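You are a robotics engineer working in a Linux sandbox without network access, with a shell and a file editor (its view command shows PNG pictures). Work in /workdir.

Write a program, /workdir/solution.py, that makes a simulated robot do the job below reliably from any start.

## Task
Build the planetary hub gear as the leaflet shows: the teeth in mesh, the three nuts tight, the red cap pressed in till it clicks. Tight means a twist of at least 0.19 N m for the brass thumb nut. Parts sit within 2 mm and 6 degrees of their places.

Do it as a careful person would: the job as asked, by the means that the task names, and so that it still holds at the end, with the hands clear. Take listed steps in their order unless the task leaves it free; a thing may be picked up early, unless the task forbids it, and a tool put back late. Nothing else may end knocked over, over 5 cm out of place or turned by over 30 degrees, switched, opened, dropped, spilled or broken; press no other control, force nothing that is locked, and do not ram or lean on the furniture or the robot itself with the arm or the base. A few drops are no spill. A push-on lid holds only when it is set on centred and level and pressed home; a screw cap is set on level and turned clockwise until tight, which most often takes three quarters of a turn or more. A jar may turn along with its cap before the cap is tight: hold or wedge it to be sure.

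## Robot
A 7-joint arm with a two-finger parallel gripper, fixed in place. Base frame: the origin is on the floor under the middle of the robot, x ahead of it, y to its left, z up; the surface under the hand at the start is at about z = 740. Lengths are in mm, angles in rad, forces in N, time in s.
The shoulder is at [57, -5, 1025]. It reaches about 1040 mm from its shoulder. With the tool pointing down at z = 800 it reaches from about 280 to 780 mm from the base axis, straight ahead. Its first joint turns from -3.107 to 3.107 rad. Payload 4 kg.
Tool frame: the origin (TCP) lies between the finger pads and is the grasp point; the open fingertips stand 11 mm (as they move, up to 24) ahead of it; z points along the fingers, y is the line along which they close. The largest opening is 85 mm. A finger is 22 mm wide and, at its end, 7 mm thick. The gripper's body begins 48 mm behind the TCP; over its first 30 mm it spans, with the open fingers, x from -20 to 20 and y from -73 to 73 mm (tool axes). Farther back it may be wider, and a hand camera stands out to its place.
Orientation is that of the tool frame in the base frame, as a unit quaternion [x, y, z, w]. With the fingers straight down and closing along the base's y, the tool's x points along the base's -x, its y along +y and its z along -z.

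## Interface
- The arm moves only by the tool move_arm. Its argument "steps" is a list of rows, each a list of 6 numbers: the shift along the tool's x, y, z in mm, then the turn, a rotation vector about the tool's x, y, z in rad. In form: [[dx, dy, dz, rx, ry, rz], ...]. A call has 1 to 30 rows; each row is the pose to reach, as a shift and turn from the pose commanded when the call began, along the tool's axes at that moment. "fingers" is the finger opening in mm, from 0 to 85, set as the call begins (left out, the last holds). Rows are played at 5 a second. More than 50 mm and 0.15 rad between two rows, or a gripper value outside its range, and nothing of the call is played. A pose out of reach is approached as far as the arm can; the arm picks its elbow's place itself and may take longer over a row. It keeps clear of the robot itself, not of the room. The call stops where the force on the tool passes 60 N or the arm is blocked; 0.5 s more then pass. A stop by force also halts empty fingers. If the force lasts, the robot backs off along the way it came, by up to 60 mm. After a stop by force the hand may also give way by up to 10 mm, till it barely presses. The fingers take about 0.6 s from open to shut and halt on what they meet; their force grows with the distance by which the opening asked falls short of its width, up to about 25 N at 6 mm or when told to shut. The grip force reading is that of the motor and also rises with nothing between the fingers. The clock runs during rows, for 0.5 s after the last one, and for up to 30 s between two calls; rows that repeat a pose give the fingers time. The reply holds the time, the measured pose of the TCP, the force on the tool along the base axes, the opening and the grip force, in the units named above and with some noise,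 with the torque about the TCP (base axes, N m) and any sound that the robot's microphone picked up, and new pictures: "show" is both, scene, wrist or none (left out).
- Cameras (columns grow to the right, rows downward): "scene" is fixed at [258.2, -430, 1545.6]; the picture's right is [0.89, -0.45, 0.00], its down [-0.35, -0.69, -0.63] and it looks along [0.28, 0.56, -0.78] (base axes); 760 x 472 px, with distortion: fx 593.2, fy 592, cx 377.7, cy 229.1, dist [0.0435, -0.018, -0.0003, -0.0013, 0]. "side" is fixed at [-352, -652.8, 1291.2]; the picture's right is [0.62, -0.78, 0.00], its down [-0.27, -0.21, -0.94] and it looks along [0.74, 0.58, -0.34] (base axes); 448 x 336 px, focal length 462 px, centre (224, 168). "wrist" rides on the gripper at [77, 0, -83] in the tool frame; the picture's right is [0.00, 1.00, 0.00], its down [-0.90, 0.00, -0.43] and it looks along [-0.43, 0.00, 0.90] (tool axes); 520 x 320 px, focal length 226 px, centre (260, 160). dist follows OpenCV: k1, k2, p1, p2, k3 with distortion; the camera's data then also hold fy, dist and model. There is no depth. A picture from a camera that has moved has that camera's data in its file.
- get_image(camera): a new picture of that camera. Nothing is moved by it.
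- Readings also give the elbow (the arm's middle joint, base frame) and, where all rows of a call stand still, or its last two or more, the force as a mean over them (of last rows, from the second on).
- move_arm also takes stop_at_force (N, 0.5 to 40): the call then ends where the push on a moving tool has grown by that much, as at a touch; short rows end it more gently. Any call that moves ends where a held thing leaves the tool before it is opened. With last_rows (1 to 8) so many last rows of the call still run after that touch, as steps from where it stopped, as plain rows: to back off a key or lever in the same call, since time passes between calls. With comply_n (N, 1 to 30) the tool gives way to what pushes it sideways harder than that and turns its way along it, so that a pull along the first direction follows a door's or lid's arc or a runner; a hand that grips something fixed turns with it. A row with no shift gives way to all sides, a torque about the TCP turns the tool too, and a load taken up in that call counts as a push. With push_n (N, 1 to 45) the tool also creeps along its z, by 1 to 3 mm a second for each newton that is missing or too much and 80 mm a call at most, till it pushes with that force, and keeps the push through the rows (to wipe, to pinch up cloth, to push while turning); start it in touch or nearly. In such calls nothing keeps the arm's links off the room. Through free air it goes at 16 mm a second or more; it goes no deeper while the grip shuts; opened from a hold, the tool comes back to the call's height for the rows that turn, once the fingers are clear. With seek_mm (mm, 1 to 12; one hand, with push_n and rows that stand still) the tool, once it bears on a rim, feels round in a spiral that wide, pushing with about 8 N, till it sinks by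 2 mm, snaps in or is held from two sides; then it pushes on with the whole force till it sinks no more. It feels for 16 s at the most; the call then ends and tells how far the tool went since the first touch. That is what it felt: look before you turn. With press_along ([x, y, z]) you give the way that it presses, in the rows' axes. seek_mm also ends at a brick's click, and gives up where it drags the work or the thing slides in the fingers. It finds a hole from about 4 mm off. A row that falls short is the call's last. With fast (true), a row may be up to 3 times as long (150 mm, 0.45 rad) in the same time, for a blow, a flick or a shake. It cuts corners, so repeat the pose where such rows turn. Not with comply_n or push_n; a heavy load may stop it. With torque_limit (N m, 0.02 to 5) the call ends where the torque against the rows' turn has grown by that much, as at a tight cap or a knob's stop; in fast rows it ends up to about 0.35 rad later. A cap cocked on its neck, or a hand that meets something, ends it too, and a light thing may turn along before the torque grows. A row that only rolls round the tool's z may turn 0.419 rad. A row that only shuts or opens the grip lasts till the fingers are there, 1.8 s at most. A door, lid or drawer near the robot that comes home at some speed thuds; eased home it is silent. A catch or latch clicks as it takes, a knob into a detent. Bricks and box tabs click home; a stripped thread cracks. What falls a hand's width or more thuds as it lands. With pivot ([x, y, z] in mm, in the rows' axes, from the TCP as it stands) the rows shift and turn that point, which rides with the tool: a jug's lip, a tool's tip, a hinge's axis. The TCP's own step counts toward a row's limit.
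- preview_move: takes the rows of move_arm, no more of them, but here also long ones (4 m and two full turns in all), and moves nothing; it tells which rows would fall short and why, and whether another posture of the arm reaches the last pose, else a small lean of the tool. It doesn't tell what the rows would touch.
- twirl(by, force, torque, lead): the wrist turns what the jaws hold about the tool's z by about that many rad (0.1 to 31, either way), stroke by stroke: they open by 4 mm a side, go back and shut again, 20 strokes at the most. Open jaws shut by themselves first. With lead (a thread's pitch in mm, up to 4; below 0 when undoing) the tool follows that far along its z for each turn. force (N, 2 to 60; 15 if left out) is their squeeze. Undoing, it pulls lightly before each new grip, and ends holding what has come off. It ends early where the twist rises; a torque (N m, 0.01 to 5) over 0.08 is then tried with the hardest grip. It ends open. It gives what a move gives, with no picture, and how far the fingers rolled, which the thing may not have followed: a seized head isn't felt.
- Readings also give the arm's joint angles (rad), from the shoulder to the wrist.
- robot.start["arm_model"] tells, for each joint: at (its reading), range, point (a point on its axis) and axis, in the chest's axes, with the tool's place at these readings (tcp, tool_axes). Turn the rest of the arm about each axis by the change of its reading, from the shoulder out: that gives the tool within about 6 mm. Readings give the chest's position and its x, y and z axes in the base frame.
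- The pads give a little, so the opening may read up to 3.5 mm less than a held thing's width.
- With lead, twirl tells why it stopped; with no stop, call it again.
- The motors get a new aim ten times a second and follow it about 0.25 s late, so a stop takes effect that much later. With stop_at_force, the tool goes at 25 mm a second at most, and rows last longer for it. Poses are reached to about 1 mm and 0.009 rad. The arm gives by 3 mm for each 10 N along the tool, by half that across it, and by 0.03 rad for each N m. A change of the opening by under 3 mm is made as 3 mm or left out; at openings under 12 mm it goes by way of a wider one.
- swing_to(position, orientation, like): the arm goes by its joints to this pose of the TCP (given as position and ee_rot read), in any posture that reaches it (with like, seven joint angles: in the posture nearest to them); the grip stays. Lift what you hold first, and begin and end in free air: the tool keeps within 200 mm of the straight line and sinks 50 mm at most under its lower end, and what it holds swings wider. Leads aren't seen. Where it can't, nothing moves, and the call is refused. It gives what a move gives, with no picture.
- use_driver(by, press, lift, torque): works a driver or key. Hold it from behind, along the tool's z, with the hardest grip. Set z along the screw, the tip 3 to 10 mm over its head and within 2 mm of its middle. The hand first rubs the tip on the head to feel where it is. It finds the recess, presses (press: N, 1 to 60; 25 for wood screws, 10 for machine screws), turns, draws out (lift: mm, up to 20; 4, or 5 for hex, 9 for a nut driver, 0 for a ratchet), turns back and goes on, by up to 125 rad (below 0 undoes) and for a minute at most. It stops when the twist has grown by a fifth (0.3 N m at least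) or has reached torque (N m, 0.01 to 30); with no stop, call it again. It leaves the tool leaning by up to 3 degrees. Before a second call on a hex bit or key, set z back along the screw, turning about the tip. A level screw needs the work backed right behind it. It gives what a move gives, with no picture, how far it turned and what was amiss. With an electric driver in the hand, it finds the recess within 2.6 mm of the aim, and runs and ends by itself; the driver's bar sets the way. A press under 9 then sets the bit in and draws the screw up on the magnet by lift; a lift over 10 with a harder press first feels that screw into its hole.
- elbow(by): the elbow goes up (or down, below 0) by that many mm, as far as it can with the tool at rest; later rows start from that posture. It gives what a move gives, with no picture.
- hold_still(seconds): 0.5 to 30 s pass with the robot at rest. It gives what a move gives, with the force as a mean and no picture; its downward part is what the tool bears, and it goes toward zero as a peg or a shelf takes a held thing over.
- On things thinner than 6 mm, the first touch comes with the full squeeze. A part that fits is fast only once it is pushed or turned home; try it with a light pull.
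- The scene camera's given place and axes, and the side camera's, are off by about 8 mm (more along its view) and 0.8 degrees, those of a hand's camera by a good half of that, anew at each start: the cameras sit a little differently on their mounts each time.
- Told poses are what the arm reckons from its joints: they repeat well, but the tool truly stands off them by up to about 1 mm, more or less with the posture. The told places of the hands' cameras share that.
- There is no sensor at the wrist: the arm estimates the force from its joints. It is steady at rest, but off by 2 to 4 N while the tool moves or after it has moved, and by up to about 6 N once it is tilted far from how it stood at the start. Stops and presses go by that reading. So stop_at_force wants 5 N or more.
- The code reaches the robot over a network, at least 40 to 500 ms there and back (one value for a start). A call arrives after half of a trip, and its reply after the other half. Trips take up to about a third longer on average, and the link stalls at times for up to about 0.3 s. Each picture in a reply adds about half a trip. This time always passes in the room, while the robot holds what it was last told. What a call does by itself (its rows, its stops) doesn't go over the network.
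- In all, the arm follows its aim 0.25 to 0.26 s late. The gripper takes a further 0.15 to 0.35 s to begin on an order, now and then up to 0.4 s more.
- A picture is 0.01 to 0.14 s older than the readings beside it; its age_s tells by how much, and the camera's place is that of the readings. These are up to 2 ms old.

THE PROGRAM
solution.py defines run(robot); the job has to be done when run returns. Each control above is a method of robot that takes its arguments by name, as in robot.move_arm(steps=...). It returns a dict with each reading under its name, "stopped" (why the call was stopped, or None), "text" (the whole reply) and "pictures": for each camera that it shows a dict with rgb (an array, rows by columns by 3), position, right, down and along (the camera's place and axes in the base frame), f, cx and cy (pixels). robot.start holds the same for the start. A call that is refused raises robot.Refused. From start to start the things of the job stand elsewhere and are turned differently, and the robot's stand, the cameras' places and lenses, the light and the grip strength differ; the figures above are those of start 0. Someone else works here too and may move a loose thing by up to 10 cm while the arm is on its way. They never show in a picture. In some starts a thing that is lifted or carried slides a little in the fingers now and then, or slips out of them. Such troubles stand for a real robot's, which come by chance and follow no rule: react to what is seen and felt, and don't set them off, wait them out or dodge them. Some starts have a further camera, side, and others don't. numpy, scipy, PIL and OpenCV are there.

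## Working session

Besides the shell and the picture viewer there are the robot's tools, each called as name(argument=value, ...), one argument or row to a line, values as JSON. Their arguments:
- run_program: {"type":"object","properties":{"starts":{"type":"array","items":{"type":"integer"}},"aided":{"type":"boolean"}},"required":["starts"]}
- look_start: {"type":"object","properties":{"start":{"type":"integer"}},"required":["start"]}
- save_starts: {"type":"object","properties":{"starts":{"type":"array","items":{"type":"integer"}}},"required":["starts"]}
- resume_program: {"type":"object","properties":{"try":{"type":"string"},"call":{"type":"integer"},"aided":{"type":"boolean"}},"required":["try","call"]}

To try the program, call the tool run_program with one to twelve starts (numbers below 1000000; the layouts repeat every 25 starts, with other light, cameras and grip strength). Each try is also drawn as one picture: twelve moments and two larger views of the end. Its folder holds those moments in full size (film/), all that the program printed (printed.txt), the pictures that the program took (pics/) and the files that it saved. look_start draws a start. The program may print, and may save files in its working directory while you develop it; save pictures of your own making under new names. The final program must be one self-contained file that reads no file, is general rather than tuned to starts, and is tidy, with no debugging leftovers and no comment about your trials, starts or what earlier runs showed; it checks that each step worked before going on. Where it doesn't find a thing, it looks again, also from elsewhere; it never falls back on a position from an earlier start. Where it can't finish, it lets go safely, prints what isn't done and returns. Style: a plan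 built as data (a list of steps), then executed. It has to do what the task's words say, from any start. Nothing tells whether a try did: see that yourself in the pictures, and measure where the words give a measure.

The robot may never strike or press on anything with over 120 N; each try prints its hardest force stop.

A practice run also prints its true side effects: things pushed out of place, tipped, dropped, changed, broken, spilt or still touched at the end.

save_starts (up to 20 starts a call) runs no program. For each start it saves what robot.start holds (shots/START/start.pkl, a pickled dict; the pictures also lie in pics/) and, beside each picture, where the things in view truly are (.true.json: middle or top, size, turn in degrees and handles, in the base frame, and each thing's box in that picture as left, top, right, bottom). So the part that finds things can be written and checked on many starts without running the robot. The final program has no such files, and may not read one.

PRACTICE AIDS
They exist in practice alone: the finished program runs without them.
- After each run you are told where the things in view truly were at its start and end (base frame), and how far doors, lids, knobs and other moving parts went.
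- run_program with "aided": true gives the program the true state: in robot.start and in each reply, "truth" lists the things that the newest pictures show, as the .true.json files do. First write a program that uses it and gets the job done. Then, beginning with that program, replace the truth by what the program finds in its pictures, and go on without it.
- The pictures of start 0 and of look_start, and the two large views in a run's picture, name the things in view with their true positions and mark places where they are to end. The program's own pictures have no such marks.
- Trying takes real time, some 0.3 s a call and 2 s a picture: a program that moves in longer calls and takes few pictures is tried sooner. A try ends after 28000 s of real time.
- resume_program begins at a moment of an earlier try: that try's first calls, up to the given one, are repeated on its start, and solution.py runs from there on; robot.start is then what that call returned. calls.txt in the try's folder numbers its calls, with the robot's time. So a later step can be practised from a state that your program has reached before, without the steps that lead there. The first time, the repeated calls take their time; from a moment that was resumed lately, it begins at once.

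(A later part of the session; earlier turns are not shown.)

run_program(
  starts=[76,77,78,79,81,82,86,87,88,90,91,93],
  aided=true,
)

```text
start 76: the program ran to its end; ended at 1076 s after 518 calls; force stops 0; side effects: none; picture: runs/023_start76/film.png
truly, at the start (base frame, mm): planet carrier middle [658.0, 232.0, 768.0], turned 34.0 degrees; black ring gear middle [721.0, 420.0, 749.0], turned -90.0 degrees; planet pin middle [545.0, 467.0, 766.0], turned -76.0 degrees; planet gear middle [656.0, -33.0, 752.0], turned 15.0 degrees; planet pin middle [556.0, 424.0, 766.0], turned -76.0 degrees; planet gear middle [592.0, 45.0, 752.0], turned -96.0 degrees; planet pin middle [567.0, 382.0, 766.0], turned -76.0 degrees; planet gear middle [758.0, -23.0, 752.0], turned 170.0 degrees; bronze thrust washer middle [525.0, 86.0, 756.0], turned -90.0 degrees; bronze thrust washer middle [525.0, 40.0, 756.0], turned -90.0 degrees; bronze thrust washer middle [525.0, -6.0, 756.0], turned -90.0 degrees; bronze thrust washer middle [525.0, -52.0, 756.0], turned -90.0 degrees; sun gear middle [688.0, 58.0, 752.0], turned 153.0 degrees; blue carrier cover middle [544.0, 623.0, 749.0], turned -58.0 degrees; brass thumb nut middle [488.0, 218.0, 751.0], turned 48.0 degrees; brass thumb nut middle [421.0, 136.0, 751.0], turned -109.0 degrees
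truly, at the end (base frame, mm): planet carrier middle [654.0, 228.0, 768.0], turned 35.0 degrees; black ring gear middle [654.0, 228.0, 761.0], turned -147.0 degrees; planet pin middle [688.0, 231.0, 765.0], turned -94.0 degrees; planet gear middle [688.0, 231.0, 769.0], turned 48.0 degrees; planet pin middle [635.0, 256.0, 765.0], turned -94.0 degrees; planet gear middle [635.0, 255.0, 769.0], turned -72.0 degrees; planet pin middle [640.0, 197.0, 765.0], turned -76.0 degrees; planet gear middle [640.0, 197.0, 769.0], turned -143.0 degrees; bronze thrust washer middle [688.0, 231.0, 756.0], turned -66.0 degrees; bronze thrust washer middle [640.0, 198.0, 756.0], turned -92.0 degrees; bronze thrust washer middle [654.0, 228.0, 756.0], turned -55.0 degrees; sun gear middle [654.0, 228.0, 769.0], turned -169.0 degrees; blue carrier cover middle [653.0, 229.0, 791.0], turned -85.0 degrees; brass thumb nut middle [670.0, 262.0, 805.0], turned -83.0 degrees; brass thumb nut middle [675.0, 198.0, 805.0], turned 113.0 degrees; brass thumb nut middle [617.0, 225.0, 805.0], turned 5.0 degrees
['[468] STEP press the cap in t 940.7 cpu 16.5'] 5 troubles PRINT The hub gear is built.

start 77: the program ran to its end; ended at 1281 s after 667 calls; force stops 0; side effects: none; picture: runs/023_start77/film.png
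truly, at the start (base frame, mm): planet carrier middle [454.0, 164.0, 768.0], turned 16.0 degrees; black ring gear middle [740.0, 342.0, 749.0], turned 128.0 degrees; planet pin middle [556.0, 394.0, 766.0], turned -119.0 degrees; planet gear middle [761.0, -45.0, 752.0], turned -129.0 degrees; planet pin middle [534.0, 355.0, 766.0], turned -119.0 degrees; planet gear middle [646.0, 78.0, 752.0], turned -174.0 degrees; planet pin middle [513.0, 317.0, 766.0], turned -119.0 degrees; planet gear middle [678.0, -159.0, 752.0], turned -177.0 degrees; bronze thrust washer middle [609.0, 9.0, 756.0], turned -100.0 degrees; bronze thrust washer middle [601.0, -36.0, 756.0], turned -100.0 degrees; bronze thrust washer middle [592.0, -82.0, 756.0], turned -100.0 degrees; bronze thrust washer middle [584.0, -127.0, 756.0], turned -100.0 degrees; sun gear middle [723.0, 159.0, 752.0], turned -146.0 degrees; blue carrier cover middle [693.0, 539.0, 749.0], turned 86.0 degrees; brass thumb nut middle [521.0, -76.0, 751.0], turned 81.0 degrees; brass thumb nut middle [514.0, -139.0, 751.0], turned -96.0 degrees
truly, at the end (base frame, mm): planet carrier middle [449.0, 164.0, 768.0], turned 16.0 degrees; black ring gear middle [449.0, 165.0, 761.0], turned 130.0 degrees; planet pin middle [482.0, 156.0, 765.0], turned -130.0 degrees; planet gear middle [440.0, 196.0, 769.0], turned -102.0 degrees; planet pin middle [425.0, 140.0, 765.0], turned -132.0 degrees; planet gear middle [426.0, 140.0, 769.0], turned -150.0 degrees; planet pin middle [439.0, 197.0, 765.0], turned -52.0 degrees; planet gear middle [482.0, 156.0, 769.0], turned -149.0 degrees; bronze thrust washer middle [440.0, 196.0, 756.0], turned -65.0 degrees; bronze thrust washer middle [449.0, 164.0, 756.0],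 turned -66.0 degrees; bronze thrust washer middle [425.0, 140.0, 756.0], turned -67.0 degrees; bronze thrust washer middle [482.0, 156.0, 756.0], turned -33.0 degrees; sun gear middle [449.0, 164.0, 769.0], turned -83.0 degrees; blue carrier cover middle [449.0, 165.0, 791.0], turned 136.0 degrees; brass thumb nut middle [459.0, 128.0, 805.0], turned -28.0 degrees; brass thumb nut middle [413.0, 173.0, 805.0], turned 169.0 degrees
['[626] STEP press the cap in t 1165.4 cpu 32.8'] 10 troubles PRINT The hub gear is built.

start 78: the program ran to its end; ended at 1091 s after 585 calls; force stops 0; side effects: none; picture: runs/023_start78/film.png
truly, at the start (base frame, mm): planet carrier middle [663.0, 237.0, 768.0], turned 99.0 degrees; black ring gear middle [654.0, 412.0, 749.0], turned -78.0 degrees; planet pin middle [487.0, 359.0, 766.0], turned -76.0 degrees; planet gear middle [774.0, 81.0, 752.0], turned -102.0 degrees; planet pin middle [498.0, 316.0, 766.0], turned -76.0 degrees; planet gear middle [681.0, 68.0, 752.0], turned -48.0 degrees; planet pin middle [509.0, 273.0, 766.0], turned -76.0 degrees; planet gear middle [705.0, -201.0, 752.0], turned -101.0 degrees; bronze thrust washer middle [492.0, 120.0, 756.0], turned -100.0 degrees; bronze thrust washer middle [485.0, 75.0, 756.0], turned -100.0 degrees; bronze thrust washer middle [477.0, 30.0, 756.0], turned -100.0 degrees; bronze thrust washer middle [470.0, -16.0, 756.0], turned -100.0 degrees; sun gear middle [687.0, -112.0, 752.0], turned 1.0 degrees; blue carrier cover middle [459.0, 621.0, 749.0], turned -132.0 degrees; brass thumb nut middle [635.0, -20.0, 751.0], turned 128.0 degrees; brass thumb nut middle [501.0, 209.0, 751.0], turned -125.0 degrees
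truly, at the end (base frame, mm): planet carrier middle [663.0, 238.0, 768.0], turned 99.0 degrees; black ring gear middle [664.0, 238.0, 761.0], turned -48.0 degrees; planet pin middle [675.0, 270.0, 765.0], turned -93.0 degrees; planet gear middle [676.0, 269.0, 769.0], turned -80.0 degrees; planet pin middle [630.0, 233.0, 765.0], turned -100.0 degrees; planet gear middle [630.0, 233.0, 769.0], turned -32.0 degrees; planet pin middle [685.0, 212.0, 765.0], turned -84.0 degrees; planet gear middle [685.0, 212.0, 769.0], turned -56.0 degrees; bronze thrust washer middle [630.0, 233.0, 756.0], turned -54.0 degrees; bronze thrust washer middle [664.0, 238.0, 756.0], turned -54.0 degrees; bronze thrust washer middle [685.0, 212.0, 756.0], turned -64.0 degrees; sun gear middle [663.0, 238.0, 769.0], turned 45.0 degrees; blue carrier cover middle [663.0, 237.0, 791.0], turned -141.0 degrees; brass thumb nut middle [650.0, 204.0, 805.0], turned 8.0 degrees; brass thumb nut middle [700.0, 244.0, 805.0], turned -131.0 degrees; brass thumb nut middle [640.0, 267.0, 805.0], turned 116.0 degrees
['[558] STEP press the cap in t 1026.5 cpu 29.2'] 6 troubles PRINT The hub gear is built.

start 79: the program ran to its end; ended at 907 s after 499 calls; force stops 0; side effects: none; picture: runs/023_start79/film.png
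truly, at the start (base frame, mm): planet carrier middle [602.0, 274.0, 768.0], turned -88.0 degrees; black ring gear middle [645.0, 515.0, 749.0], turned 91.0 degrees; planet pin middle [489.0, 507.0, 766.0], turned -61.0 degrees; planet gear middle [334.0, 81.0, 752.0], turned -107.0 degrees; planet pin middle [511.0, 468.0, 766.0], turned -61.0 degrees; planet gear middle [631.0, 401.0, 752.0], turned -179.0 degrees; planet pin middle [532.0, 430.0, 766.0], turned -61.0 degrees; planet gear middle [755.0, 0.0, 752.0], turned 126.0 degrees; bronze thrust washer middle [520.0, 156.0, 756.0], turned -84.0 degrees; bronze thrust washer middle [525.0, 110.0, 756.0], turned -84.0 degrees; bronze thrust washer middle [529.0, 65.0, 756.0], turned -84.0 degrees; bronze thrust washer middle [533.0, 19.0, 756.0], turned -84.0 degrees; sun gear middle [607.0, 13.0, 752.0], turned 59.0 degrees; blue carrier cover middle [703.0, 678.0, 749.0], turned -160.0 degrees; brass thumb nut middle [715.0, -71.0, 751.0], turned -41.0 degrees; brass thumb nut middle [452.0, 23.0, 751.0], turned -10.0 degrees
truly, at the end (base frame, mm): planet carrier middle [602.0, 275.0, 768.0], turned -88.0 degrees; black ring gear middle [602.0, 275.0, 761.0], turned 24.0 degrees; planet gear middle [636.0, 276.0, 769.0], turned 5.0 degrees; planet gear middle [586.0, 245.0, 769.0], turned 148.0 degrees; planet pin middle [586.0, 245.0, 765.0], turned -80.0 degrees; planet gear middle [584.0, 304.0, 769.0], turned 172.0 degrees; sun gear middle [602.0, 275.0, 769.0], turned 89.0 degrees; blue carrier cover middle [602.0, 275.0, 791.0], turned 152.0 degrees; brass thumb nut middle [565.0, 273.0, 805.0], turned -82.0 degrees; brass thumb nut middle [622.0, 243.0, 805.0], turned -147.0 degrees; brass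 thumb nut middle [620.0, 307.0, 805.0], turned 169.0 degrees; red hub cap middle [602.0, 275.0, 803.0], turned 160.0 degrees; washer board middle [527.0, 88.0, 747.0], turned -84.0 degrees; pin block middle [511.0, 468.0, 749.0], turned -61.0 degrees; hub gear leaflet middle [921.0, 203.0, 873.0], turned -92.0 degrees
['[466] STEP press the cap in t 836.8 cpu 18.7'] 4 troubles PRINT The hub gear is built.

start 81: the program ran to its end; ended at 1920 s after 803 calls; force stops 0; side effects: none; picture: runs/023_start81/film.png
truly, at the start (base frame, mm): planet carrier middle [612.0, 189.0, 768.0], turned -85.0 degrees; black ring gear middle [677.0, 356.0, 749.0], turned 102.0 degrees; planet pin middle [486.0, 318.0, 766.0], turned -113.0 degrees; planet gear middle [746.0, 11.0, 752.0], turned -38.0 degrees; planet pin middle [468.0, 277.0, 766.0], turned -113.0 degrees; planet gear middle [581.0, -187.0, 752.0], turned 123.0 degrees; planet pin middle [451.0, 237.0, 766.0], turned -113.0 degrees; planet gear middle [386.0, 164.0, 752.0], turned 11.0 degrees; bronze thrust washer middle [476.0, 49.0, 756.0], turned -84.0 degrees; bronze thrust washer middle [480.0, 4.0, 756.0], turned -84.0 degrees; bronze thrust washer middle [485.0, -42.0, 756.0], turned -84.0 degrees; bronze thrust washer middle [489.0, -88.0, 756.0], turned -84.0 degrees; sun gear middle [695.0, -111.0, 752.0], turned -32.0 degrees; blue carrier cover middle [571.0, 649.0, 749.0], turned 103.0 degrees; brass thumb nut middle [720.0, 239.0, 751.0], turned 180.0 degrees; brass thumb nut middle [663.0, 36.0, 751.0], turned -77.0 degrees
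truly, at the end (base frame, mm): planet carrier middle [604.0, 172.0, 768.0], turned -91.0 degrees; black ring gear middle [604.0, 173.0, 761.0], turned 70.0 degrees; planet pin middle [587.0, 143.0, 765.0], turned -139.0 degrees; planet gear middle [588.0, 202.0, 769.0], turned -149.0 degrees; planet gear middle [638.0, 171.0, 769.0], turned 164.0 degrees; planet pin middle [638.0, 171.0, 765.0], turned -118.0 degrees; planet gear middle [587.0, 143.0, 769.0], turned -6.0 degrees; bronze thrust washer middle [638.0, 172.0, 756.0], turned -66.0 degrees; bronze thrust washer middle [604.0, 172.0, 756.0], turned -68.0 degrees; bronze thrust washer middle [587.0, 144.0, 756.0], turned -102.0 degrees; bronze thrust washer middle [588.0, 202.0, 756.0], turned -79.0 degrees; sun gear middle [604.0, 172.0, 769.0], turned 4.0 degrees; blue carrier cover middle [604.0, 171.0, 791.0], turned 29.0 degrees; brass thumb nut middle [624.0, 204.0, 805.0], turned -152.0 degrees; brass thumb nut middle [513.0, 166.0, 750.0], turned -22.0 degrees; brass thumb nut middle [622.0, 140.0, 805.0], turned 37.0 degrees
['[771] STEP press the cap in t 1809.8 cpu 29.3'] 15 troubles [803] CRASH   ~~~~~~~~~~~^^^^^^^^^^^^^^^^^ |   File "solution.py", line 1811, in

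start 82: the program ran to its end; ended at 1098 s after 531 calls; force stops 0; side effects: none; picture: runs/023_start82/film.png
truly, at the start (base frame, mm): planet carrier middle [663.0, 339.0, 768.0], turned -90.0 degrees; black ring gear middle [730.0, 518.0, 749.0], turned 105.0 degrees; planet pin middle [540.0, 562.0, 766.0], turned -78.0 degrees; planet gear middle [672.0, 1.0, 752.0], turned -81.0 degrees; planet pin middle [550.0, 519.0, 766.0], turned -78.0 degrees; planet gear middle [791.0, 173.0, 752.0], turned 29.0 degrees; planet pin middle [559.0, 476.0, 766.0], turned -78.0 degrees; planet gear middle [683.0, 220.0, 752.0], turned 80.0 degrees; bronze thrust washer middle [554.0, 211.0, 756.0], turned -90.0 degrees; bronze thrust washer middle [554.0, 165.0, 756.0], turned -90.0 degrees; bronze thrust washer middle [554.0, 119.0, 756.0], turned -90.0 degrees; bronze thrust washer middle [554.0, 73.0, 756.0], turned -90.0 degrees; sun gear middle [784.0, 2.0, 752.0], turned -135.0 degrees; blue carrier cover middle [554.0, 684.0, 749.0], turned 66.0 degrees; brass thumb nut middle [472.0, 359.0, 751.0], turned -175.0 degrees; brass thumb nut middle [526.0, 396.0, 751.0], turned -55.0 degrees
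truly, at the end (base frame, mm): planet carrier middle [642.0, 324.0, 768.0], turned -92.0 degrees; black ring gear middle [642.0, 325.0, 761.0], turned 47.0 degrees; planet gear middle [624.0, 296.0, 769.0], turned -45.0 degrees; planet gear middle [626.0, 355.0, 769.0], turned 52.0 degrees; planet gear middle [676.0, 324.0, 769.0], turned 76.0 degrees; sun gear middle [642.0, 325.0, 769.0], turned -99.0 degrees; blue carrier cover middle [641.0, 325.0, 791.0], turned -92.0 degrees; brass thumb nut middle [660.0, 292.0, 805.0], turned 49.0 degrees; brass thumb nut middle [661.0, 356.0, 805.0], turned 144.0 degrees; brass thumb nut middle [605.0, 325.0, 805.0], turned -92.0 degrees; red hub cap middle [641.0, 325.0, 803.0], turned 123.0 degrees; washer board middle [554.0, 142.0, 747.0], turned -90.0 degrees; pin block middle [550.0, 519.0, 749.0], turned -78.0 degrees
['[501] STEP press the cap in t 1013.5 cpu 19.2'] 4 troubles PRINT The hub gear is built.

start 86: the program ran to its end; ended at 1128 s after 667 calls; force stops 0; side effects: none; picture: runs/023_start86/film.png
truly, at the start (base frame, mm): planet carrier middle [544.0, 213.0, 768.0], turned 175.0 degrees; black ring gear middle [711.0, 424.0, 749.0], turned -30.0 degrees; planet pin middle [444.0, 408.0, 766.0], turned -57.0 degrees; planet gear middle [631.0, 60.0, 752.0], turned -100.0 degrees; planet pin middle [468.0, 371.0, 766.0], turned -57.0 degrees; planet gear middle [497.0, -212.0, 752.0], turned 170.0 degrees; planet pin middle [492.0, 334.0, 766.0], turned -57.0 degrees; planet gear middle [582.0, -120.0, 752.0], turned 85.0 degrees; bronze thrust washer middle [536.0, 86.0, 756.0], turned -85.0 degrees; bronze thrust washer middle [540.0, 40.0, 756.0], turned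 -85.0 degrees; bronze thrust washer middle [544.0, -6.0, 756.0], turned -85.0 degrees; bronze thrust washer middle [549.0, -52.0, 756.0], turned -85.0 degrees; sun gear middle [877.0, -78.0, 752.0], turned 69.0 degrees; blue carrier cover middle [574.0, 622.0, 749.0], turned -107.0 degrees; brass thumb nut middle [382.0, 99.0, 751.0], turned -34.0 degrees; brass thumb nut middle [654.0, 147.0, 751.0], turned 17.0 degrees
truly, at the end (base frame, mm): planet carrier middle [544.0, 213.0, 768.0], turned 175.0 degrees; black ring gear middle [544.0, 212.0, 761.0], turned -84.0 degrees; planet pin middle [572.0, 217.0, 762.0], turned 31.0 degrees; planet gear middle [390.0, 230.0, 752.0], turned -70.0 degrees; planet pin middle [516.0, 232.0, 765.0], turned -77.0 degrees; planet gear middle [449.0, 297.0, 752.0], turned 171.0 degrees; planet pin middle [541.0, 179.0, 765.0], turned -110.0 degrees; planet gear middle [582.0, -120.0, 752.0], turned 85.0 degrees; bronze thrust washer middle [516.0, 232.0, 756.0], turned -52.0 degrees; bronze thrust washer middle [572.0, 229.0, 756.0], turned -108.0 degrees; bronze thrust washer middle [541.0, 180.0, 756.0], turned -72.0 degrees; bronze thrust washer middle [544.0, 212.0, 756.0], turned -38.0 degrees; sun gear middle [877.0, -78.0, 752.0], turned 69.0 degrees; blue carrier cover middle [574.0, 622.0, 749.0], turned -107.0 degrees; brass thumb nut middle [382.0, 99.0, 751.0], turned -34.0 degrees; brass thumb nut middle [654.0, 147.0, 751.0], turned 17.0 degrees
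['[627] STEP mesh planet 1 with the ring t 1046.0 cpu 42.1'] 17 troubles PRINT Not done: mesh planet 1 with the ring; mesh planet 2 with the ring; mesh p

start 87: the program ran to its end; ended at 861 s after 496 calls; force stops 0; side effects: none; picture: runs/023_start87/film.png
truly, at the start (base frame, mm): planet carrier middle [465.0, 318.0, 768.0], turned 21.0 degrees; black ring gear middle [721.0, 413.0, 749.0], turned -5.0 degrees; planet pin middle [564.0, 545.0, 766.0], turned -78.0 degrees; planet gear middle [656.0, 27.0, 752.0], turned -91.0 degrees; planet pin middle [573.0, 502.0, 766.0], turned -78.0 degrees; planet gear middle [691.0, -35.0, 752.0], turned -19.0 degrees; planet pin middle [582.0, 459.0, 766.0], turned -78.0 degrees; planet gear middle [627.0, 134.0, 752.0], turned 31.0 degrees; bronze thrust washer middle [507.0, 169.0, 756.0], turned -91.0 degrees; bronze thrust washer middle [506.0, 123.0, 756.0], turned -91.0 degrees; bronze thrust washer middle [506.0, 77.0, 756.0], turned -91.0 degrees; bronze thrust washer middle [505.0, 31.0, 756.0], turned -91.0 degrees; sun gear middle [711.0, 170.0, 752.0], turned -133.0 degrees; blue carrier cover middle [544.0, 709.0, 749.0], turned 49.0 degrees; brass thumb nut middle [835.0, 10.0, 751.0], turned 118.0 degrees; brass thumb nut middle [672.0, 252.0, 751.0], turned 107.0 degrees
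truly, at the end (base frame, mm): planet carrier middle [463.0, 317.0, 768.0], turned 21.0 degrees; black ring gear middle [463.0, 317.0, 761.0], turned 67.0 degrees; planet pin middle [451.0, 348.0, 765.0], turned -82.0 degrees; planet gear middle [496.0, 311.0, 769.0], turned -49.0 degrees; planet pin middle [441.0, 291.0, 765.0], turned -90.0 degrees; planet gear middle [441.0, 291.0, 769.0], turned 24.0 degrees; planet pin middle [496.0, 311.0, 765.0], turned -78.0 degrees; planet gear middle [451.0, 348.0, 769.0], turned 71.0 degrees; bronze thrust washer middle [463.0, 317.0, 756.0], turned -69.0 degrees; bronze thrust washer middle [450.0, 348.0, 756.0], turned -45.0 degrees; bronze thrust washer middle [441.0, 290.0, 756.0], turned -56.0 degrees; bronze thrust washer middle [496.0, 311.0, 756.0], turned -30.0 degrees; sun gear middle [463.0, 317.0, 769.0], turned -110.0 degrees; blue carrier cover middle [462.0, 317.0, 791.0], turned 21.0 degrees; brass thumb nut middle [486.0, 345.0, 805.0], turned 13.0 degrees; brass thumb nut middle [426.0, 322.0, 805.0], turned -25.0 degrees
['[462] STEP press the cap in t 782.7 cpu 15.6'] 4 troubles PRINT The hub gear is built.

start 88: the program ran to its end; ended at 1343 s after 692 calls; force stops 0; side effects: none; picture: runs/023_start88/film.png
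truly, at the start (base frame, mm): planet carrier middle [730.0, 192.0, 768.0], turned -10.0 degrees; black ring gear middle [793.0, 444.0, 749.0], turned 161.0 degrees; planet pin middle [437.0, 284.0, 766.0], turned -68.0 degrees; planet gear middle [520.0, 91.0, 752.0], turned -148.0 degrees; planet pin middle [453.0, 244.0, 766.0], turned -68.0 degrees; planet gear middle [547.0, -288.0, 752.0], turned 103.0 degrees; planet pin middle [470.0, 203.0, 766.0], turned -68.0 degrees; planet gear middle [687.0, -187.0, 752.0], turned 38.0 degrees; bronze thrust washer middle [725.0, 45.0, 756.0], turned -116.0 degrees; bronze thrust washer middle [705.0, 3.0, 756.0], turned -116.0 degrees; bronze thrust washer middle [685.0, -38.0, 756.0], turned -116.0 degrees; bronze thrust washer middle [665.0, -80.0, 756.0], turned -116.0 degrees; sun gear middle [728.0, -273.0, 752.0], turned -11.0 degrees; blue carrier cover middle [421.0, 453.0, 749.0], turned 76.0 degrees; brass thumb nut middle [446.0, 23.0, 751.0], turned -76.0 degrees; brass thumb nut middle [582.0, 139.0, 751.0], turned -144.0 degrees
truly, at the end (base frame, mm): planet carrier middle [698.0, 183.0, 768.0], turned -12.0 degrees; black ring gear middle [698.0, 184.0, 761.0], turned 162.0 degrees; planet pin middle [705.0, 216.0, 765.0], turned 19.0 degrees; planet gear middle [723.0, 160.0, 769.0], turned -154.0 degrees; planet pin middle [666.0, 173.0, 765.0], turned -91.0 degrees; planet gear middle [705.0, 216.0, 769.0], turned 132.0 degrees; planet pin middle [723.0, 160.0, 765.0], turned -84.0 degrees; planet gear middle [666.0, 173.0, 769.0], turned 61.0 degrees; bronze thrust washer middle [697.0, 183.0, 756.0], turned -48.0 degrees; bronze thrust washer middle [665.0, 173.0, 756.0], turned -94.0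 degrees; bronze thrust washer middle [722.0, 160.0, 756.0], turned -60.0 degrees; bronze thrust washer middle [705.0, 216.0, 756.0], turned -108.0 degrees; sun gear middle [698.0, 183.0, 769.0], turned 8.0 degrees; blue carrier cover middle [699.0, 183.0, 791.0], turned 108.0 degrees; brass thumb nut middle [690.0, 147.0, 805.0], turned 155.0 degrees; brass thumb nut middle [670.0, 208.0, 805.0], turned 86.0 degrees
['[651] STEP press the cap in t 1240.5 cpu 30.7'] 6 troubles PRINT The hub gear is built.

start 90: the program ran to its end; ended at 1183 s after 651 calls; force stops 0; side effects: none; picture: runs/023_start90/film.png
truly, at the start (base frame, mm): planet carrier middle [470.0, 220.0, 768.0], turned 170.0 degrees; black ring gear middle [688.0, 441.0, 749.0], turned 79.0 degrees; planet pin middle [540.0, 441.0, 766.0], turned -106.0 degrees; planet gear middle [612.0, 272.0, 752.0], turned -167.0 degrees; planet pin middle [528.0, 398.0, 766.0], turned -106.0 degrees; planet gear middle [612.0, -166.0, 752.0], turned 141.0 degrees; planet pin middle [516.0, 356.0, 766.0], turned -106.0 degrees; planet gear middle [334.0, -10.0, 752.0], turned -73.0 degrees; bronze thrust washer middle [551.0, 99.0, 756.0], turned -87.0 degrees; bronze thrust washer middle [554.0, 53.0, 756.0], turned -87.0 degrees; bronze thrust washer middle [556.0, 7.0, 756.0], turned -87.0 degrees; bronze thrust washer middle [558.0, -39.0, 756.0], turned -87.0 degrees; sun gear middle [699.0, 66.0, 752.0], turned 105.0 degrees; blue carrier cover middle [417.0, 500.0, 749.0], turned -76.0 degrees; brass thumb nut middle [774.0, 218.0, 751.0], turned 160.0 degrees; brass thumb nut middle [705.0, 175.0, 751.0], turned 136.0 degrees
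truly, at the end (base frame, mm): planet carrier middle [465.0, 217.0, 768.0], turned 170.0 degrees; black ring gear middle [466.0, 218.0, 761.0], turned -21.0 degrees; planet pin middle [459.0, 184.0, 765.0], turned -127.0 degrees; planet gear middle [459.0, 184.0, 769.0], turned -178.0 degrees; planet pin middle [439.0, 239.0, 765.0], turned -107.0 degrees; planet gear middle [497.0, 229.0, 769.0], turned -178.0 degrees; planet pin middle [497.0, 229.0, 765.0], turned -122.0 degrees; planet gear middle [439.0, 240.0, 769.0], turned 85.0 degrees; sun gear middle [466.0, 218.0, 769.0], turned 147.0 degrees; blue carrier cover middle [465.0, 218.0, 791.0], turned -70.0 degrees; brass thumb nut middle [494.0, 194.0, 805.0], turned 33.0 degrees; brass thumb nut middle [431.0, 205.0, 805.0], turned 7.0 degrees; brass thumb nut middle [472.0, 254.0, 805.0], turned -117.0 degrees; red hub cap middle [465.0, 218.0, 803.0], turned -113.0 degrees; washer board middle [555.0, 30.0, 747.0], turned -87.0 degrees; pin block middle [528.0, 398.0, 749.0], turned -106.0 degrees
['[594] STEP press the cap in t 1059.3 cpu 21.0'] 9 troubles PRINT The hub gear is built.

start 91: the program ran to its end; ended at 1025 s after 603 calls; force stops 0; side effects: none; picture: runs/023_start91/film.png
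truly, at the start (base frame, mm): planet carrier middle [543.0, 114.0, 768.0], turned -162.0 degrees; black ring gear middle [444.0, 450.0, 749.0], turned 9.0 degrees; planet pin middle [628.0, 370.0, 766.0], turned -106.0 degrees; planet gear middle [720.0, 37.0, 752.0], turned -16.0 degrees; planet pin middle [616.0, 327.0, 766.0], turned -106.0 degrees; planet gear middle [489.0, -154.0, 752.0], turned 65.0 degrees; planet pin middle [604.0, 285.0, 766.0], turned -106.0 degrees; planet gear middle [642.0, -190.0, 752.0], turned -2.0 degrees; bronze thrust washer middle [575.0, -14.0, 756.0], turned -90.0 degrees; bronze thrust washer middle [575.0, -60.0, 756.0], turned -90.0 degrees; bronze thrust washer middle [575.0, -106.0, 756.0], turned -90.0 degrees; bronze thrust washer middle [575.0, -152.0, 756.0], turned -90.0 degrees; sun gear middle [875.0, -200.0, 752.0], turned -97.0 degrees; blue carrier cover middle [774.0, 433.0, 749.0], turned -15.0 degrees; brass thumb nut middle [790.0, 18.0, 751.0], turned -104.0 degrees; brass thumb nut middle [780.0, -233.0, 751.0], turned -22.0 degrees
truly, at the end (base frame, mm): planet carrier middle [540.0, 113.0, 768.0], turned -162.0 degrees; black ring gear middle [541.0, 113.0, 761.0], turned -35.0 degrees; planet pin middle [551.0, 81.0, 765.0], turned -127.0 degrees; planet gear middle [508.0, 120.0, 769.0], turned -5.0 degrees; planet pin middle [507.0, 120.0, 765.0], turned -128.0 degrees; planet gear middle [563.0, 139.0, 769.0], turned 115.0 degrees; planet pin middle [563.0, 138.0, 765.0], turned -121.0 degrees; planet gear middle [551.0, 81.0, 769.0], turned 20.0 degrees; bronze thrust washer middle [507.0, 120.0, 756.0], turned -33.0 degrees; bronze thrust washer middle [551.0, 81.0, 756.0], turned -79.0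 degrees; bronze thrust washer middle [540.0, 114.0, 756.0], turned -78.0 degrees; sun gear middle [541.0, 113.0, 769.0], turned -126.0 degrees; blue carrier cover middle [540.0, 112.0, 791.0], turned -42.0 degrees; brass thumb nut middle [529.0, 149.0, 805.0], turned -114.0 degrees; brass thumb nut middle [516.0, 86.0, 805.0], turned -140.0 degrees; brass thumb nut middle [577.0, 106.0, 805.0], turned -45.0 degrees
['[568] STEP press the cap in t 941.8 cpu 33.3'] 6 troubles PRINT The hub gear is built.

start 93: the program ran to its end; ended at 1905 s after 1257 calls; force stops 0; side effects: none; picture: runs/023_start93/film.png
truly, at the start (base frame, mm): planet carrier middle [690.0, 292.0, 768.0], turned 98.0 degrees; black ring gear middle [657.0, 450.0, 749.0], turned -90.0 degrees; planet pin middle [484.0, 428.0, 766.0], turned -109.0 degrees; planet gear middle [535.0, -158.0, 752.0], turned 60.0 degrees; planet pin middle [469.0, 386.0, 766.0], turned -109.0 degrees; planet gear middle [605.0, 170.0, 752.0], turned 91.0 degrees; planet pin middle [455.0, 345.0, 766.0], turned -109.0 degrees; planet gear middle [727.0, -113.0, 752.0], turned -140.0 degrees; bronze thrust washer middle [525.0, 218.0, 756.0], turned -86.0 degrees; bronze thrust washer middle [528.0, 172.0, 756.0], turned -86.0 degrees; bronze thrust washer middle [531.0, 126.0, 756.0], turned -86.0 degrees; bronze thrust washer middle [534.0, 80.0, 756.0], turned -86.0 degrees; sun gear middle [382.0, 137.0, 752.0], turned 166.0 degrees; blue carrier cover middle [799.0, 584.0, 749.0], turned 98.0 degrees; brass thumb nut middle [457.0, -21.0, 751.0], turned -18.0 degrees; brass thumb nut middle [606.0, -20.0, 751.0], turned -175.0 degrees
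truly, at the end (base frame, mm): planet carrier middle [665.0, 281.0, 768.0], turned 101.0 degrees; black ring gear middle [665.0, 281.0, 761.0], turned -27.0 degrees; planet pin middle [687.0, 256.0, 765.0], turned -134.0 degrees; planet gear middle [676.0, 313.0, 769.0], turned 76.0 degrees; planet pin middle [632.0, 275.0, 765.0], turned -91.0 degrees; planet gear middle [632.0, 275.0, 769.0], turned 96.0 degrees; planet pin middle [676.0, 313.0, 765.0], turned -133.0 degrees; planet gear middle [693.0, 178.0, 755.0], turned -81.0 degrees; bronze thrust washer middle [687.0, 255.0, 756.0], turned -63.0 degrees; bronze thrust washer middle [665.0, 281.0, 756.0], turned -63.0 degrees; sun gear middle [382.0, 137.0, 752.0], turned 166.0 degrees; blue carrier cover middle [799.0, 584.0, 749.0], turned 98.0 degrees; brass thumb nut middle [457.0, -21.0, 751.0], turned -18.0 degrees; brass thumb nut middle [606.0, -20.0, 751.0], turned -175.0 degrees; brass thumb nut middle [674.0, 127.0, 751.0], turned -93.0 degrees; red hub cap middle [741.0, 164.0, 749.0], turned 8.0 degrees
['[1117] STEP mesh planet 3 with the ring t 1690.4 cpu 200.7'] 6 troubles [1257] CRASH  in earlier] |              ~~~~~~~~~~~~~~~~~^^^^^^ |   File "solut
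```

```bash
cd /workdir; f() { grep -nE "STEP|INJECTED|TROUBLE|CHANGED|LOCATE|grip |lowered|put down|seat |touched|PRINT While look|stock|strays|pull" runs/023_start$1/trace.txt | awk "/$2/{f=1} f" | head -$3 | cut -d: -f2- | cut -c1-175; }; echo == 86; f 86 "stand pin 1" 44; echo == 93; f 93 "INJECTED planet" 50
```

```text
== 86
[70] STEP stand pin 1 in its hole t 143.8 cpu 5.3
[81] grip pin [-0.03  0.07 33.2 ] 9.9 43.0 [0.3, -0.6, 0.1] 0.0 0.0 0.0
[87] lowered pin 0.6 [0.1 0.6] [0.1, -1.1, 3.5]
[91] seat pin 0 [0.23 0.13] 1.0 1.0
[93] touched -0.4
[93] STEP stand pin 2 in its hole t 180.7 cpu 5.6
[104] grip pin [ 0.17  0.77 33.6 ] 9.9 43.2 [0.9, -1.4, 2.6] 0.0 0.0 0.0
[110] lowered pin -0.4 [-0.04  0.3 ] [-0.8, -0.1, 3.2]
[114] seat pin 1 [-0.01 -0.04] 1.0 1.0
[116] touched -0.3
[116] STEP stand pin 3 in its hole t 216.7 cpu 5.9
[127] grip pin [-0.33  0.01 33.8 ] 9.9 42.8 [1.7, -1.3, 1.7] 0.0 0.0 0.0
[134] INJECTED pin False [540.9, 178.6, 821.6] 0.0
[134] TROUBLE a move ended early (stopped in row 1: the held thing left the tool)
[136] STEP stand pin 3 in its hole t 243.3 cpu 6.2
[138] seat pin 2 [2.71 2.48] 1.0 1.0
[140] seat pin 2 [3.62 3.01] 1.0 1.0
[142] seat pin 2 [2.02 2.32] 1.0 1.0
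[148] CHANGED pin 1.34 [542.8 179.2  31. ] [0.1  0.14 0.98] ([543.0, 180.0, 31.0], 7, -83.0)
[151] grip pin [-1.75  0.6  32.89] 9.9 42.9 [-0.3, -0.9, 0.9] 0.52 0.0 0.17
[155] put down pin [450. 130.] 0.5 0.0 0.17 True
[162] grip pin [ 0.28  0.12 33.  ] 9.9 42.8 [0.1, -1.0, -0.1] 0.0 0.0 0.0
[167] lowered pin -0.43 [0.33 0.04] [0.0, -1.8, 3.5]
[171] seat pin 2 [ 0.03 -0.31] 0.8 1.0
[173] touched -0.3
[173] STEP slip washer 1 on t 301.9 cpu 7.8
[178] grip washer [ 0.12 -0.01 20.4 ] 26.1 42.8 [1.5, -1.0, 0.8] 0.01 0.0 0.0
[184] lowered washer -1.83 [-0.07 -0.28] [0.2, -2.1, 0.7]
[188] seat washer 0 [-0.12  0.43] 0.82 1.0
[188] STEP slip washer 2 on t 325.8 cpu 8.0
[193] grip washer [ 0.12 -0.12 20.7 ] 26.1 42.7 [-0.1, -1.3, 0.9] -0.08 0.0 0.0
[199] lowered washer -1.92 [0.46 0.04] [0.1, -0.7, 1.6]
[203] seat washer 1 [-0.62  0.14] 0.76 1.0
[203] STEP slip washer 3 on t 348.7 cpu 8.2
[208] grip washer [-0.01 -0.3  20.5 ] 26.1 43.2 [0.8, -0.1, 1.8] 0.11 0.0 0.0
[214] lowered washer -1.63 [ 0.19 -0.27] [1.5, -1.7, 0.1]
[218] seat washer 2 [-0.11  0.25] 0.82 1.0
[218] STEP slip washer 4 on t 372.9 cpu 8.4
[223] grip washer [ 0.32 -0.01 19.6 ] 26.1 42.6 [1.9, -1.1, 0.2] 0.2 0.0 0.0
[229] lowered washer -1.2 [-0.69  0.44] [1.2, -0.4, -0.7]
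[233] seat washer 3 [0.29 0.09] 0.82 1.0
[233] STEP mesh planet 1 with the ring t 397.6 cpu 8.6
[244] grip planet [ 0.09 -0.1  27.8 ] 19.1 42.5 [0.4, -1.7, 1.7] 0.0 0.0 0.0
[251] lowered planet 2.7 [-0.2   0.14] [1.3, -2.4, 0.5]
== 93
[210] INJECTED planet False [632.0, 243.3, 845.6] 0.0
[210] TROUBLE a move ended early (stopped in row 1: the held thing left the tool)
[212] STEP mesh planet 1 with the ring t 347.6 cpu 7.7
[218] CHANGED planet 0.37 [698.  259.1  28. ] [ 0.69 -0.17 -0.71] ([693.0, 178.0, 15.0], 135, -81.0)
[224] LOCATE planet 0.46 [637. 224.] [624.5 272.3  34. ] [-0.79 -0.45 -0.42] ([605.0, 169.0, 12.0], 0, 90.0)
[245] stock planet2.9@535,-159 nut2.5@457,-21 planet2.8@605,169 nut2.5@674,126 nut2.4@606,-21 sun2.8@381,137 planet2.2@697,186 cover1.6@799,583 cap2.0@741,163
[245] strays 0.16@390,110 0.08@465,320 0.41@695,185 0.29@900,525 0.14@920,40 0.29@1000,35
[250] grip planet [ 0.21  0.01 27.8 ] 19.6 31.6 [-0.2, 0.8, 1.2] 0.0 0.0 0.0
[257] lowered planet -0.31 [0.33 0.39] [2.1, -0.7, 2.0]
[261] seat planet 0 [-0.37  0.15] 0.81 0.84
[261] STEP mesh planet 2 with the ring t 426.3 cpu 12.9
[272] grip planet [-0.28 -0.04 27.8 ] 19.2 31.4 [0.0, -0.9, 2.0] 0.0 0.0 0.0
[278] lowered planet 2.91 [-0.14  0.26] [-1.6, -2.1, 8.0]
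[281] lowered planet 2.74 [-0.94  0.46] [0.7, 0.1, 1.9]
[284] lowered planet 2.69 [-0.04 -0.34] [0.0, -3.2, 8.5]
[287] lowered planet 2.59 [-0.34  0.36] [1.6, -0.7, 7.3]
[290] lowered planet 2.58 [ 0.26 -0.74] [1.0, -2.7, 7.5]
[290] TROUBLE the planet does not go home
[296] put down planet [410. 250.] 4.9 0.0 0.0 True
[298] STEP mesh planet 2 with the ring t 499.2 cpu 13.3
[303] grip planet [-0.04  0.33 28.5 ] 19.2 31.8 [0.3, -0.9, 3.4] 0.0 0.0 0.0
[310] lowered planet -1.31 [-0.14 -0.15] [0.1, -0.7, 1.8]
[314] seat planet 1 [-0.18 -0.22] 0.88 0.87
[314] STEP mesh planet 3 with the ring t 525.0 cpu 13.6
[330] CHANGED planet 0.34 [699.9 262.7  32.5] [ 0.65 -0.4  -0.64] ([676.0, 313.0, 29.0], 0, 76.0)
[336] LOCATE planet 0.4 [697. 186.] [695.5 180.8  17. ] [-0.15 -0.48 -0.87] ([693.0, 178.0, 15.0], 135, -81.0)
[357] stock nut2.5@457,-21 nut2.5@606,-22 nut2.4@674,126 sun2.8@381,136 planet2.3@696,185 cover1.6@798,583 cap2.0@741,163
[357] strays 0.14@390,110 0.09@470,455 0.08@620,215 0.40@695,185 0.30@900,525 0.11@915,40 0.27@1000,35
[367] CHANGED planet 0.38 [697.9 259.6  28. ] [ 0.64  0.   -0.77] ([676.0, 313.0, 29.0], 0, 76.0)
[373] LOCATE planet 0.39 [696. 185.] [695.  180.2  16. ] [-0.15 -0.48 -0.87] ([693.0, 178.0, 15.0], 135, -81.0)
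[379] CHANGED planet 0.35 [699.  263.4  31.5] [ 0.63 -0.33 -0.71] ([676.0, 313.0, 29.0], 0, 76.0)
[385] LOCATE planet 0.41 [695. 185.] [695.7 180.9  17. ] [-0.06 -0.5  -0.87] ([693.0, 178.0, 15.0], 135, -81.0)
[391] LOCATE planet 0.68 [900. 525.] [973.2 526.1  21.5] [ 0.39 -0.88 -0.26] ([676.0, 313.0, 29.0], 0, 76.0)
[397] LOCATE planet 0.7 [973. 526.] [992.4 573.7  22. ] [ 0.47 -0.84 -0.26] ([676.0, 313.0, 29.0], 0, 76.0)
[403] LOCATE planet 0.46 [1000.   35.] [926.6  40.6  21. ] [-0.13 -0.99  0.09] ([693.0, 178.0, 15.0], 135, -81.0)
[410] LOCATE planet 0.34 [390. 110.] [385.6 137.   23. ] [-0.06 -0.16  0.98] ([632.0, 275.0, 29.0], 0, 96.0)
[416] CHANGED planet 0.35 [699.1 261.9  30.5] [ 0.65 -0.4  -0.64] ([676.0, 313.0, 29.0], 0, 76.0)
[422] LOCATE planet 0.4 [664. 281.] [685.9 261.3  35. ] [-0.54  0.77 -0.34] ([676.0, 313.0, 29.0], 0, 76.0)
[428] LOCATE planet 0.39 [534.  79.] [542.4  86.1  30. ] [-0.06  0.82 -0.57] ([693.0, 178.0, 15.0], 135, -81.0)
[434] LOCATE planet 0.39 [525. 217.] [532.6 212.9  28. ] [ 0.13 -0.99  0.  ] ([632.0, 275.0, 29.0], 0, 96.0)
[440] LOCATE planet 0.34 [454. 345.] [461.8 361.1  13. ] [ 0.57  0.09 -0.82] ([632.0, 275.0, 29.0], 0, 96.0)
[446] LOCATE planet 0.37 [483. 428.] [490.3 443.3  13. ] [ 0.19  0.46 -0.87] ([632.0, 275.0, 29.0], 0, 96.0)
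[467] stock nut2.3@457,-21 nut2.6@605,-21 sun2.6@381,137 nut2.7@674,125 planet2.5@697,185 cover1.6@798,583 cap2.0@741,163
[467] strays 0.55@695,180
[477] CHANGED planet 0.36 [698.3 261.1  29.5] [ 0.66 -0.25 -0.71] ([676.0, 313.0, 29.0], 0, 76.0)
[483] LOCATE planet 0.39 [697. 185.] [695.7 180.6  16.5] [-0.06 -0.5  -0.87] ([693.0, 178.0, 15.0], 135, -81.0)
[489] CHANGED planet 0.35 [699.8 262.6  31.5] [ 0.65 -0.4  -0.64] ([676.0, 313.0, 29.0], 0, 76.0)
[495] LOCATE planet 0.4 [695. 180.] [694.1 180.   15. ] [-0.23 -0.45 -0.87] ([693.0, 178.0, 15.0], 135, -81.0)
[501] CHANGED planet 0.35 [699.8 262.6  32.5] [ 0.65 -0.4  -0.64] ([676.0, 313.0, 29.0], 0, 76.0)
[507] LOCATE planet 0.41 [664. 281.] [685.9 261.3  35. ] [-0.54  0.77 -0.34] ([676.0, 313.0, 29.0], 0, 76.0)
```

```bash
cd /workdir; grep -E "STEP|INJECTED|TROUBLE|CHANGED|LOCATE|grip |lowered|put down|PRINT While look|stock|strays|pull|refound" runs/023_start81/trace.txt | awk "/start nut 1/{f=1} f" | head -75 | cut -c1-165
```

```text
[365] STEP start nut 1 on its stud t 599.5 cpu 15.2
[370] grip nut [ 0.8   0.15 26.3 ] 24.6 39.0 [0.6, -0.4, 1.2] 0.52 0.0 0.0
[376] lowered nut 0.68 [ 0.12 -0.19] [-1.5, -0.8, 4.9]
[379] pull True -0.3 [2.7, 1.2, 2.4]
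[381] STEP start nut 2 on its stud t 625.7 cpu 15.4
[386] grip nut [ 0.11  0.25 27.1 ] 24.6 38.8 [-0.2, -0.4, 2.8] 0.0 0.0 0.0
[392] lowered nut 0.59 [-0.07  0.02] [0.8, 0.4, 2.0]
[395] pull True 0.0 [-1.3, -0.5, 0.2]
[397] STEP start nut 3 on its stud t 655.0 cpu 15.7
[403] grip nut [-7.49  0.37 28.35] 25.0 38.6 [1.6, 1.7, 0.5] 0.52 0.45 0.45
[407] put down nut [690. -70.] -0.5 0.0 0.45 True
[414] grip nut [-0.49  0.32 26.9 ] 25.0 39.0 [0.0, 0.1, 2.1] 0.0 0.0 0.0
[420] lowered nut 0.47 [-0.29 -0.54] [-0.7, -2.0, 2.4]
[423] pull True 0.0 [-2.3, -1.3, 2.4]
[425] STEP press the cap in t 704.2 cpu 16.2
[430] grip cap [-0.42  0.2  23.3 ] 30.0 38.5 [-0.1, 0.9, 3.2] 0.0 0.0 0.0
[436] lowered cap 6.7 [0.1  0.28] [-0.9, 0.1, 2.8]
[439] lowered cap 4.6 [-1.4   1.18] [0.5, 0.0, 1.4]
[442] lowered cap 4.41 [-2.2   2.38] [-0.5, -1.4, 1.6]
[445] lowered cap 4.13 [-7.6   1.18] [0.2, -0.5, 0.7]
[448] lowered cap 4.0 [-9.1   0.18] [0.2, 0.7, 2.6]
[448] TROUBLE the cap does not go home
[453] INJECTED cap False [523.5, 161.2, 833.2] 0.0
[453] TROUBLE a move ended early (stopped in row 1: the held thing left the tool)
[455] STEP press the cap in t 800.4 cpu 16.6
[461] LOCATE cap 1.22 [514. 144.] [450.3  98.6   7. ] [0. 0. 1.] None
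[467] LOCATE cap 2.08 [450.  99.] [449.5  97.8   6.5] [0. 0. 1.] None
[472] grip cap [ 0.27 -0.05 23.5 ] 29.6 38.9 [0.7, -0.8, 3.2] -1.04 0.0 0.0
[478] lowered cap 6.49 [-0.33 -0.29] [-0.7, 0.3, 2.0]
[481] lowered cap 5.42 [-4.83 -2.09] [-0.1, 1.1, 0.2]
[484] lowered cap 5.07 [-5.03  4.61] [-1.1, 0.4, 0.3]
[487] lowered cap 5.16 [-9.83  6.81] [0.3, -0.7, 1.9]
[490] lowered cap 5.16 [-7.53 17.01] [-0.1, -0.6, 1.8]
[490] TROUBLE the cap does not go home
[495] put down cap [590. 330.] -0.0 0.0 0.0 True
[497] STEP press the cap in t 926.9 cpu 21.2
[502] grip cap [ 0.22  0.29 23.4 ] 29.6 38.9 [-0.6, -0.1, 1.6] 0.0 0.0 0.0
[508] lowered cap 6.67 [0.14 0.39] [-0.9, -0.1, 2.3]
[511] lowered cap 5.39 [-3.56  6.89] [1.2, -0.6, 1.4]
[514] lowered cap 5.44 [-6.86  3.19] [0.7, 0.1, 1.1]
[517] lowered cap 5.35 [-9.86  3.69] [-0.3, -0.2, 2.1]
[520] lowered cap 5.4 [-6.96 12.79] [0.4, -0.6, 1.0]
[520] TROUBLE the cap does not go home
[525] INJECTED cap False [589.8, 309.4, 804.0] 0.0
[525] TROUBLE a move ended early (stopped in row 1: the held thing left the tool)
[527] STEP press the cap in t 1024.3 cpu 21.7
[533] LOCATE cap 1.98 [591. 330.] [582.2 285.2   9. ] [ 0.  0. -1.] None
[539] LOCATE cap 2.07 [582. 285.] [582.2 285.2   7.5] [0. 0. 1.] None
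PRINT While looking for a cap: something is in the hand's way
[563] stock cap2.7@580,288
[563] strays 0.76@585,285
[568] grip cap [ 0.31 -0.28 23.8 ] 29.6 39.2 [0.5, 0.2, 1.5] 1.04 0.0 0.0
[574] lowered cap 6.07 [0.39 0.89] [-0.5, 0.5, 1.2]
[577] lowered cap 5.33 [-3.51 -2.11] [1.3, 0.3, 0.7]
[580] lowered cap 5.26 [-4.11  0.49] [0.1, -0.1, 1.0]
[583] lowered cap 5.23 [-6.11 -5.01] [2.0, 2.4, 1.0]
[586] lowered cap 5.28 [-8.81  4.79] [-0.8, 1.1, 1.0]
[586] TROUBLE the cap does not go home
[591] put down cap [470. 150.] -0.1 0.0 0.0 True
[593] STEP press the cap in t 1192.8 cpu 26.5
[598] grip cap [-0.18  0.22 23.6 ] 29.6 39.4 [0.8, -0.3, 0.4] 0.0 0.0 0.0
[603] lowered cap 6.49 [-0.5   0.06] [0.7, -0.3, 1.5]
[606] lowered cap 5.55 [0.7  4.26] [-1.5, 0.4, 0.8]
[609] lowered cap 5.79 [-0.    1.96] [-0.5, -0.9, 0.7]
[612] lowered cap 5.62 [3.   1.96] [0.0, 1.3, 1.5]
[615] lowered cap 5.39 [ 3.2  -1.04] [-0.2, 1.0, 1.1]
[615] TROUBLE the cap does not go home
[620] put down cap [670.  70.] 0.1 0.0 0.0 True
[622] STEP press the cap in t 1293.5 cpu 26.9
[627] grip cap [-0.41  0.47 23.3 ] 29.6 38.9 [0.6, 0.4, 2.9] 0.0 0.0 0.0
[633] lowered cap 7.08 [-0.32 -0.17] [-0.2, -0.1, 2.5]
[636] lowered cap 5.71 [-4.72 -1.07] [0.5, -0.3, 1.2]
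[639] lowered cap 5.59 [-4.32  2.53] [0.4, 0.7, 0.6]
[642] lowered cap 5.75 [-14.22   0.83] [0.6, -0.6, 0.7]
[645] lowered cap 5.5 [-18.72  -5.17] [1.2, 0.1, 1.1]
```

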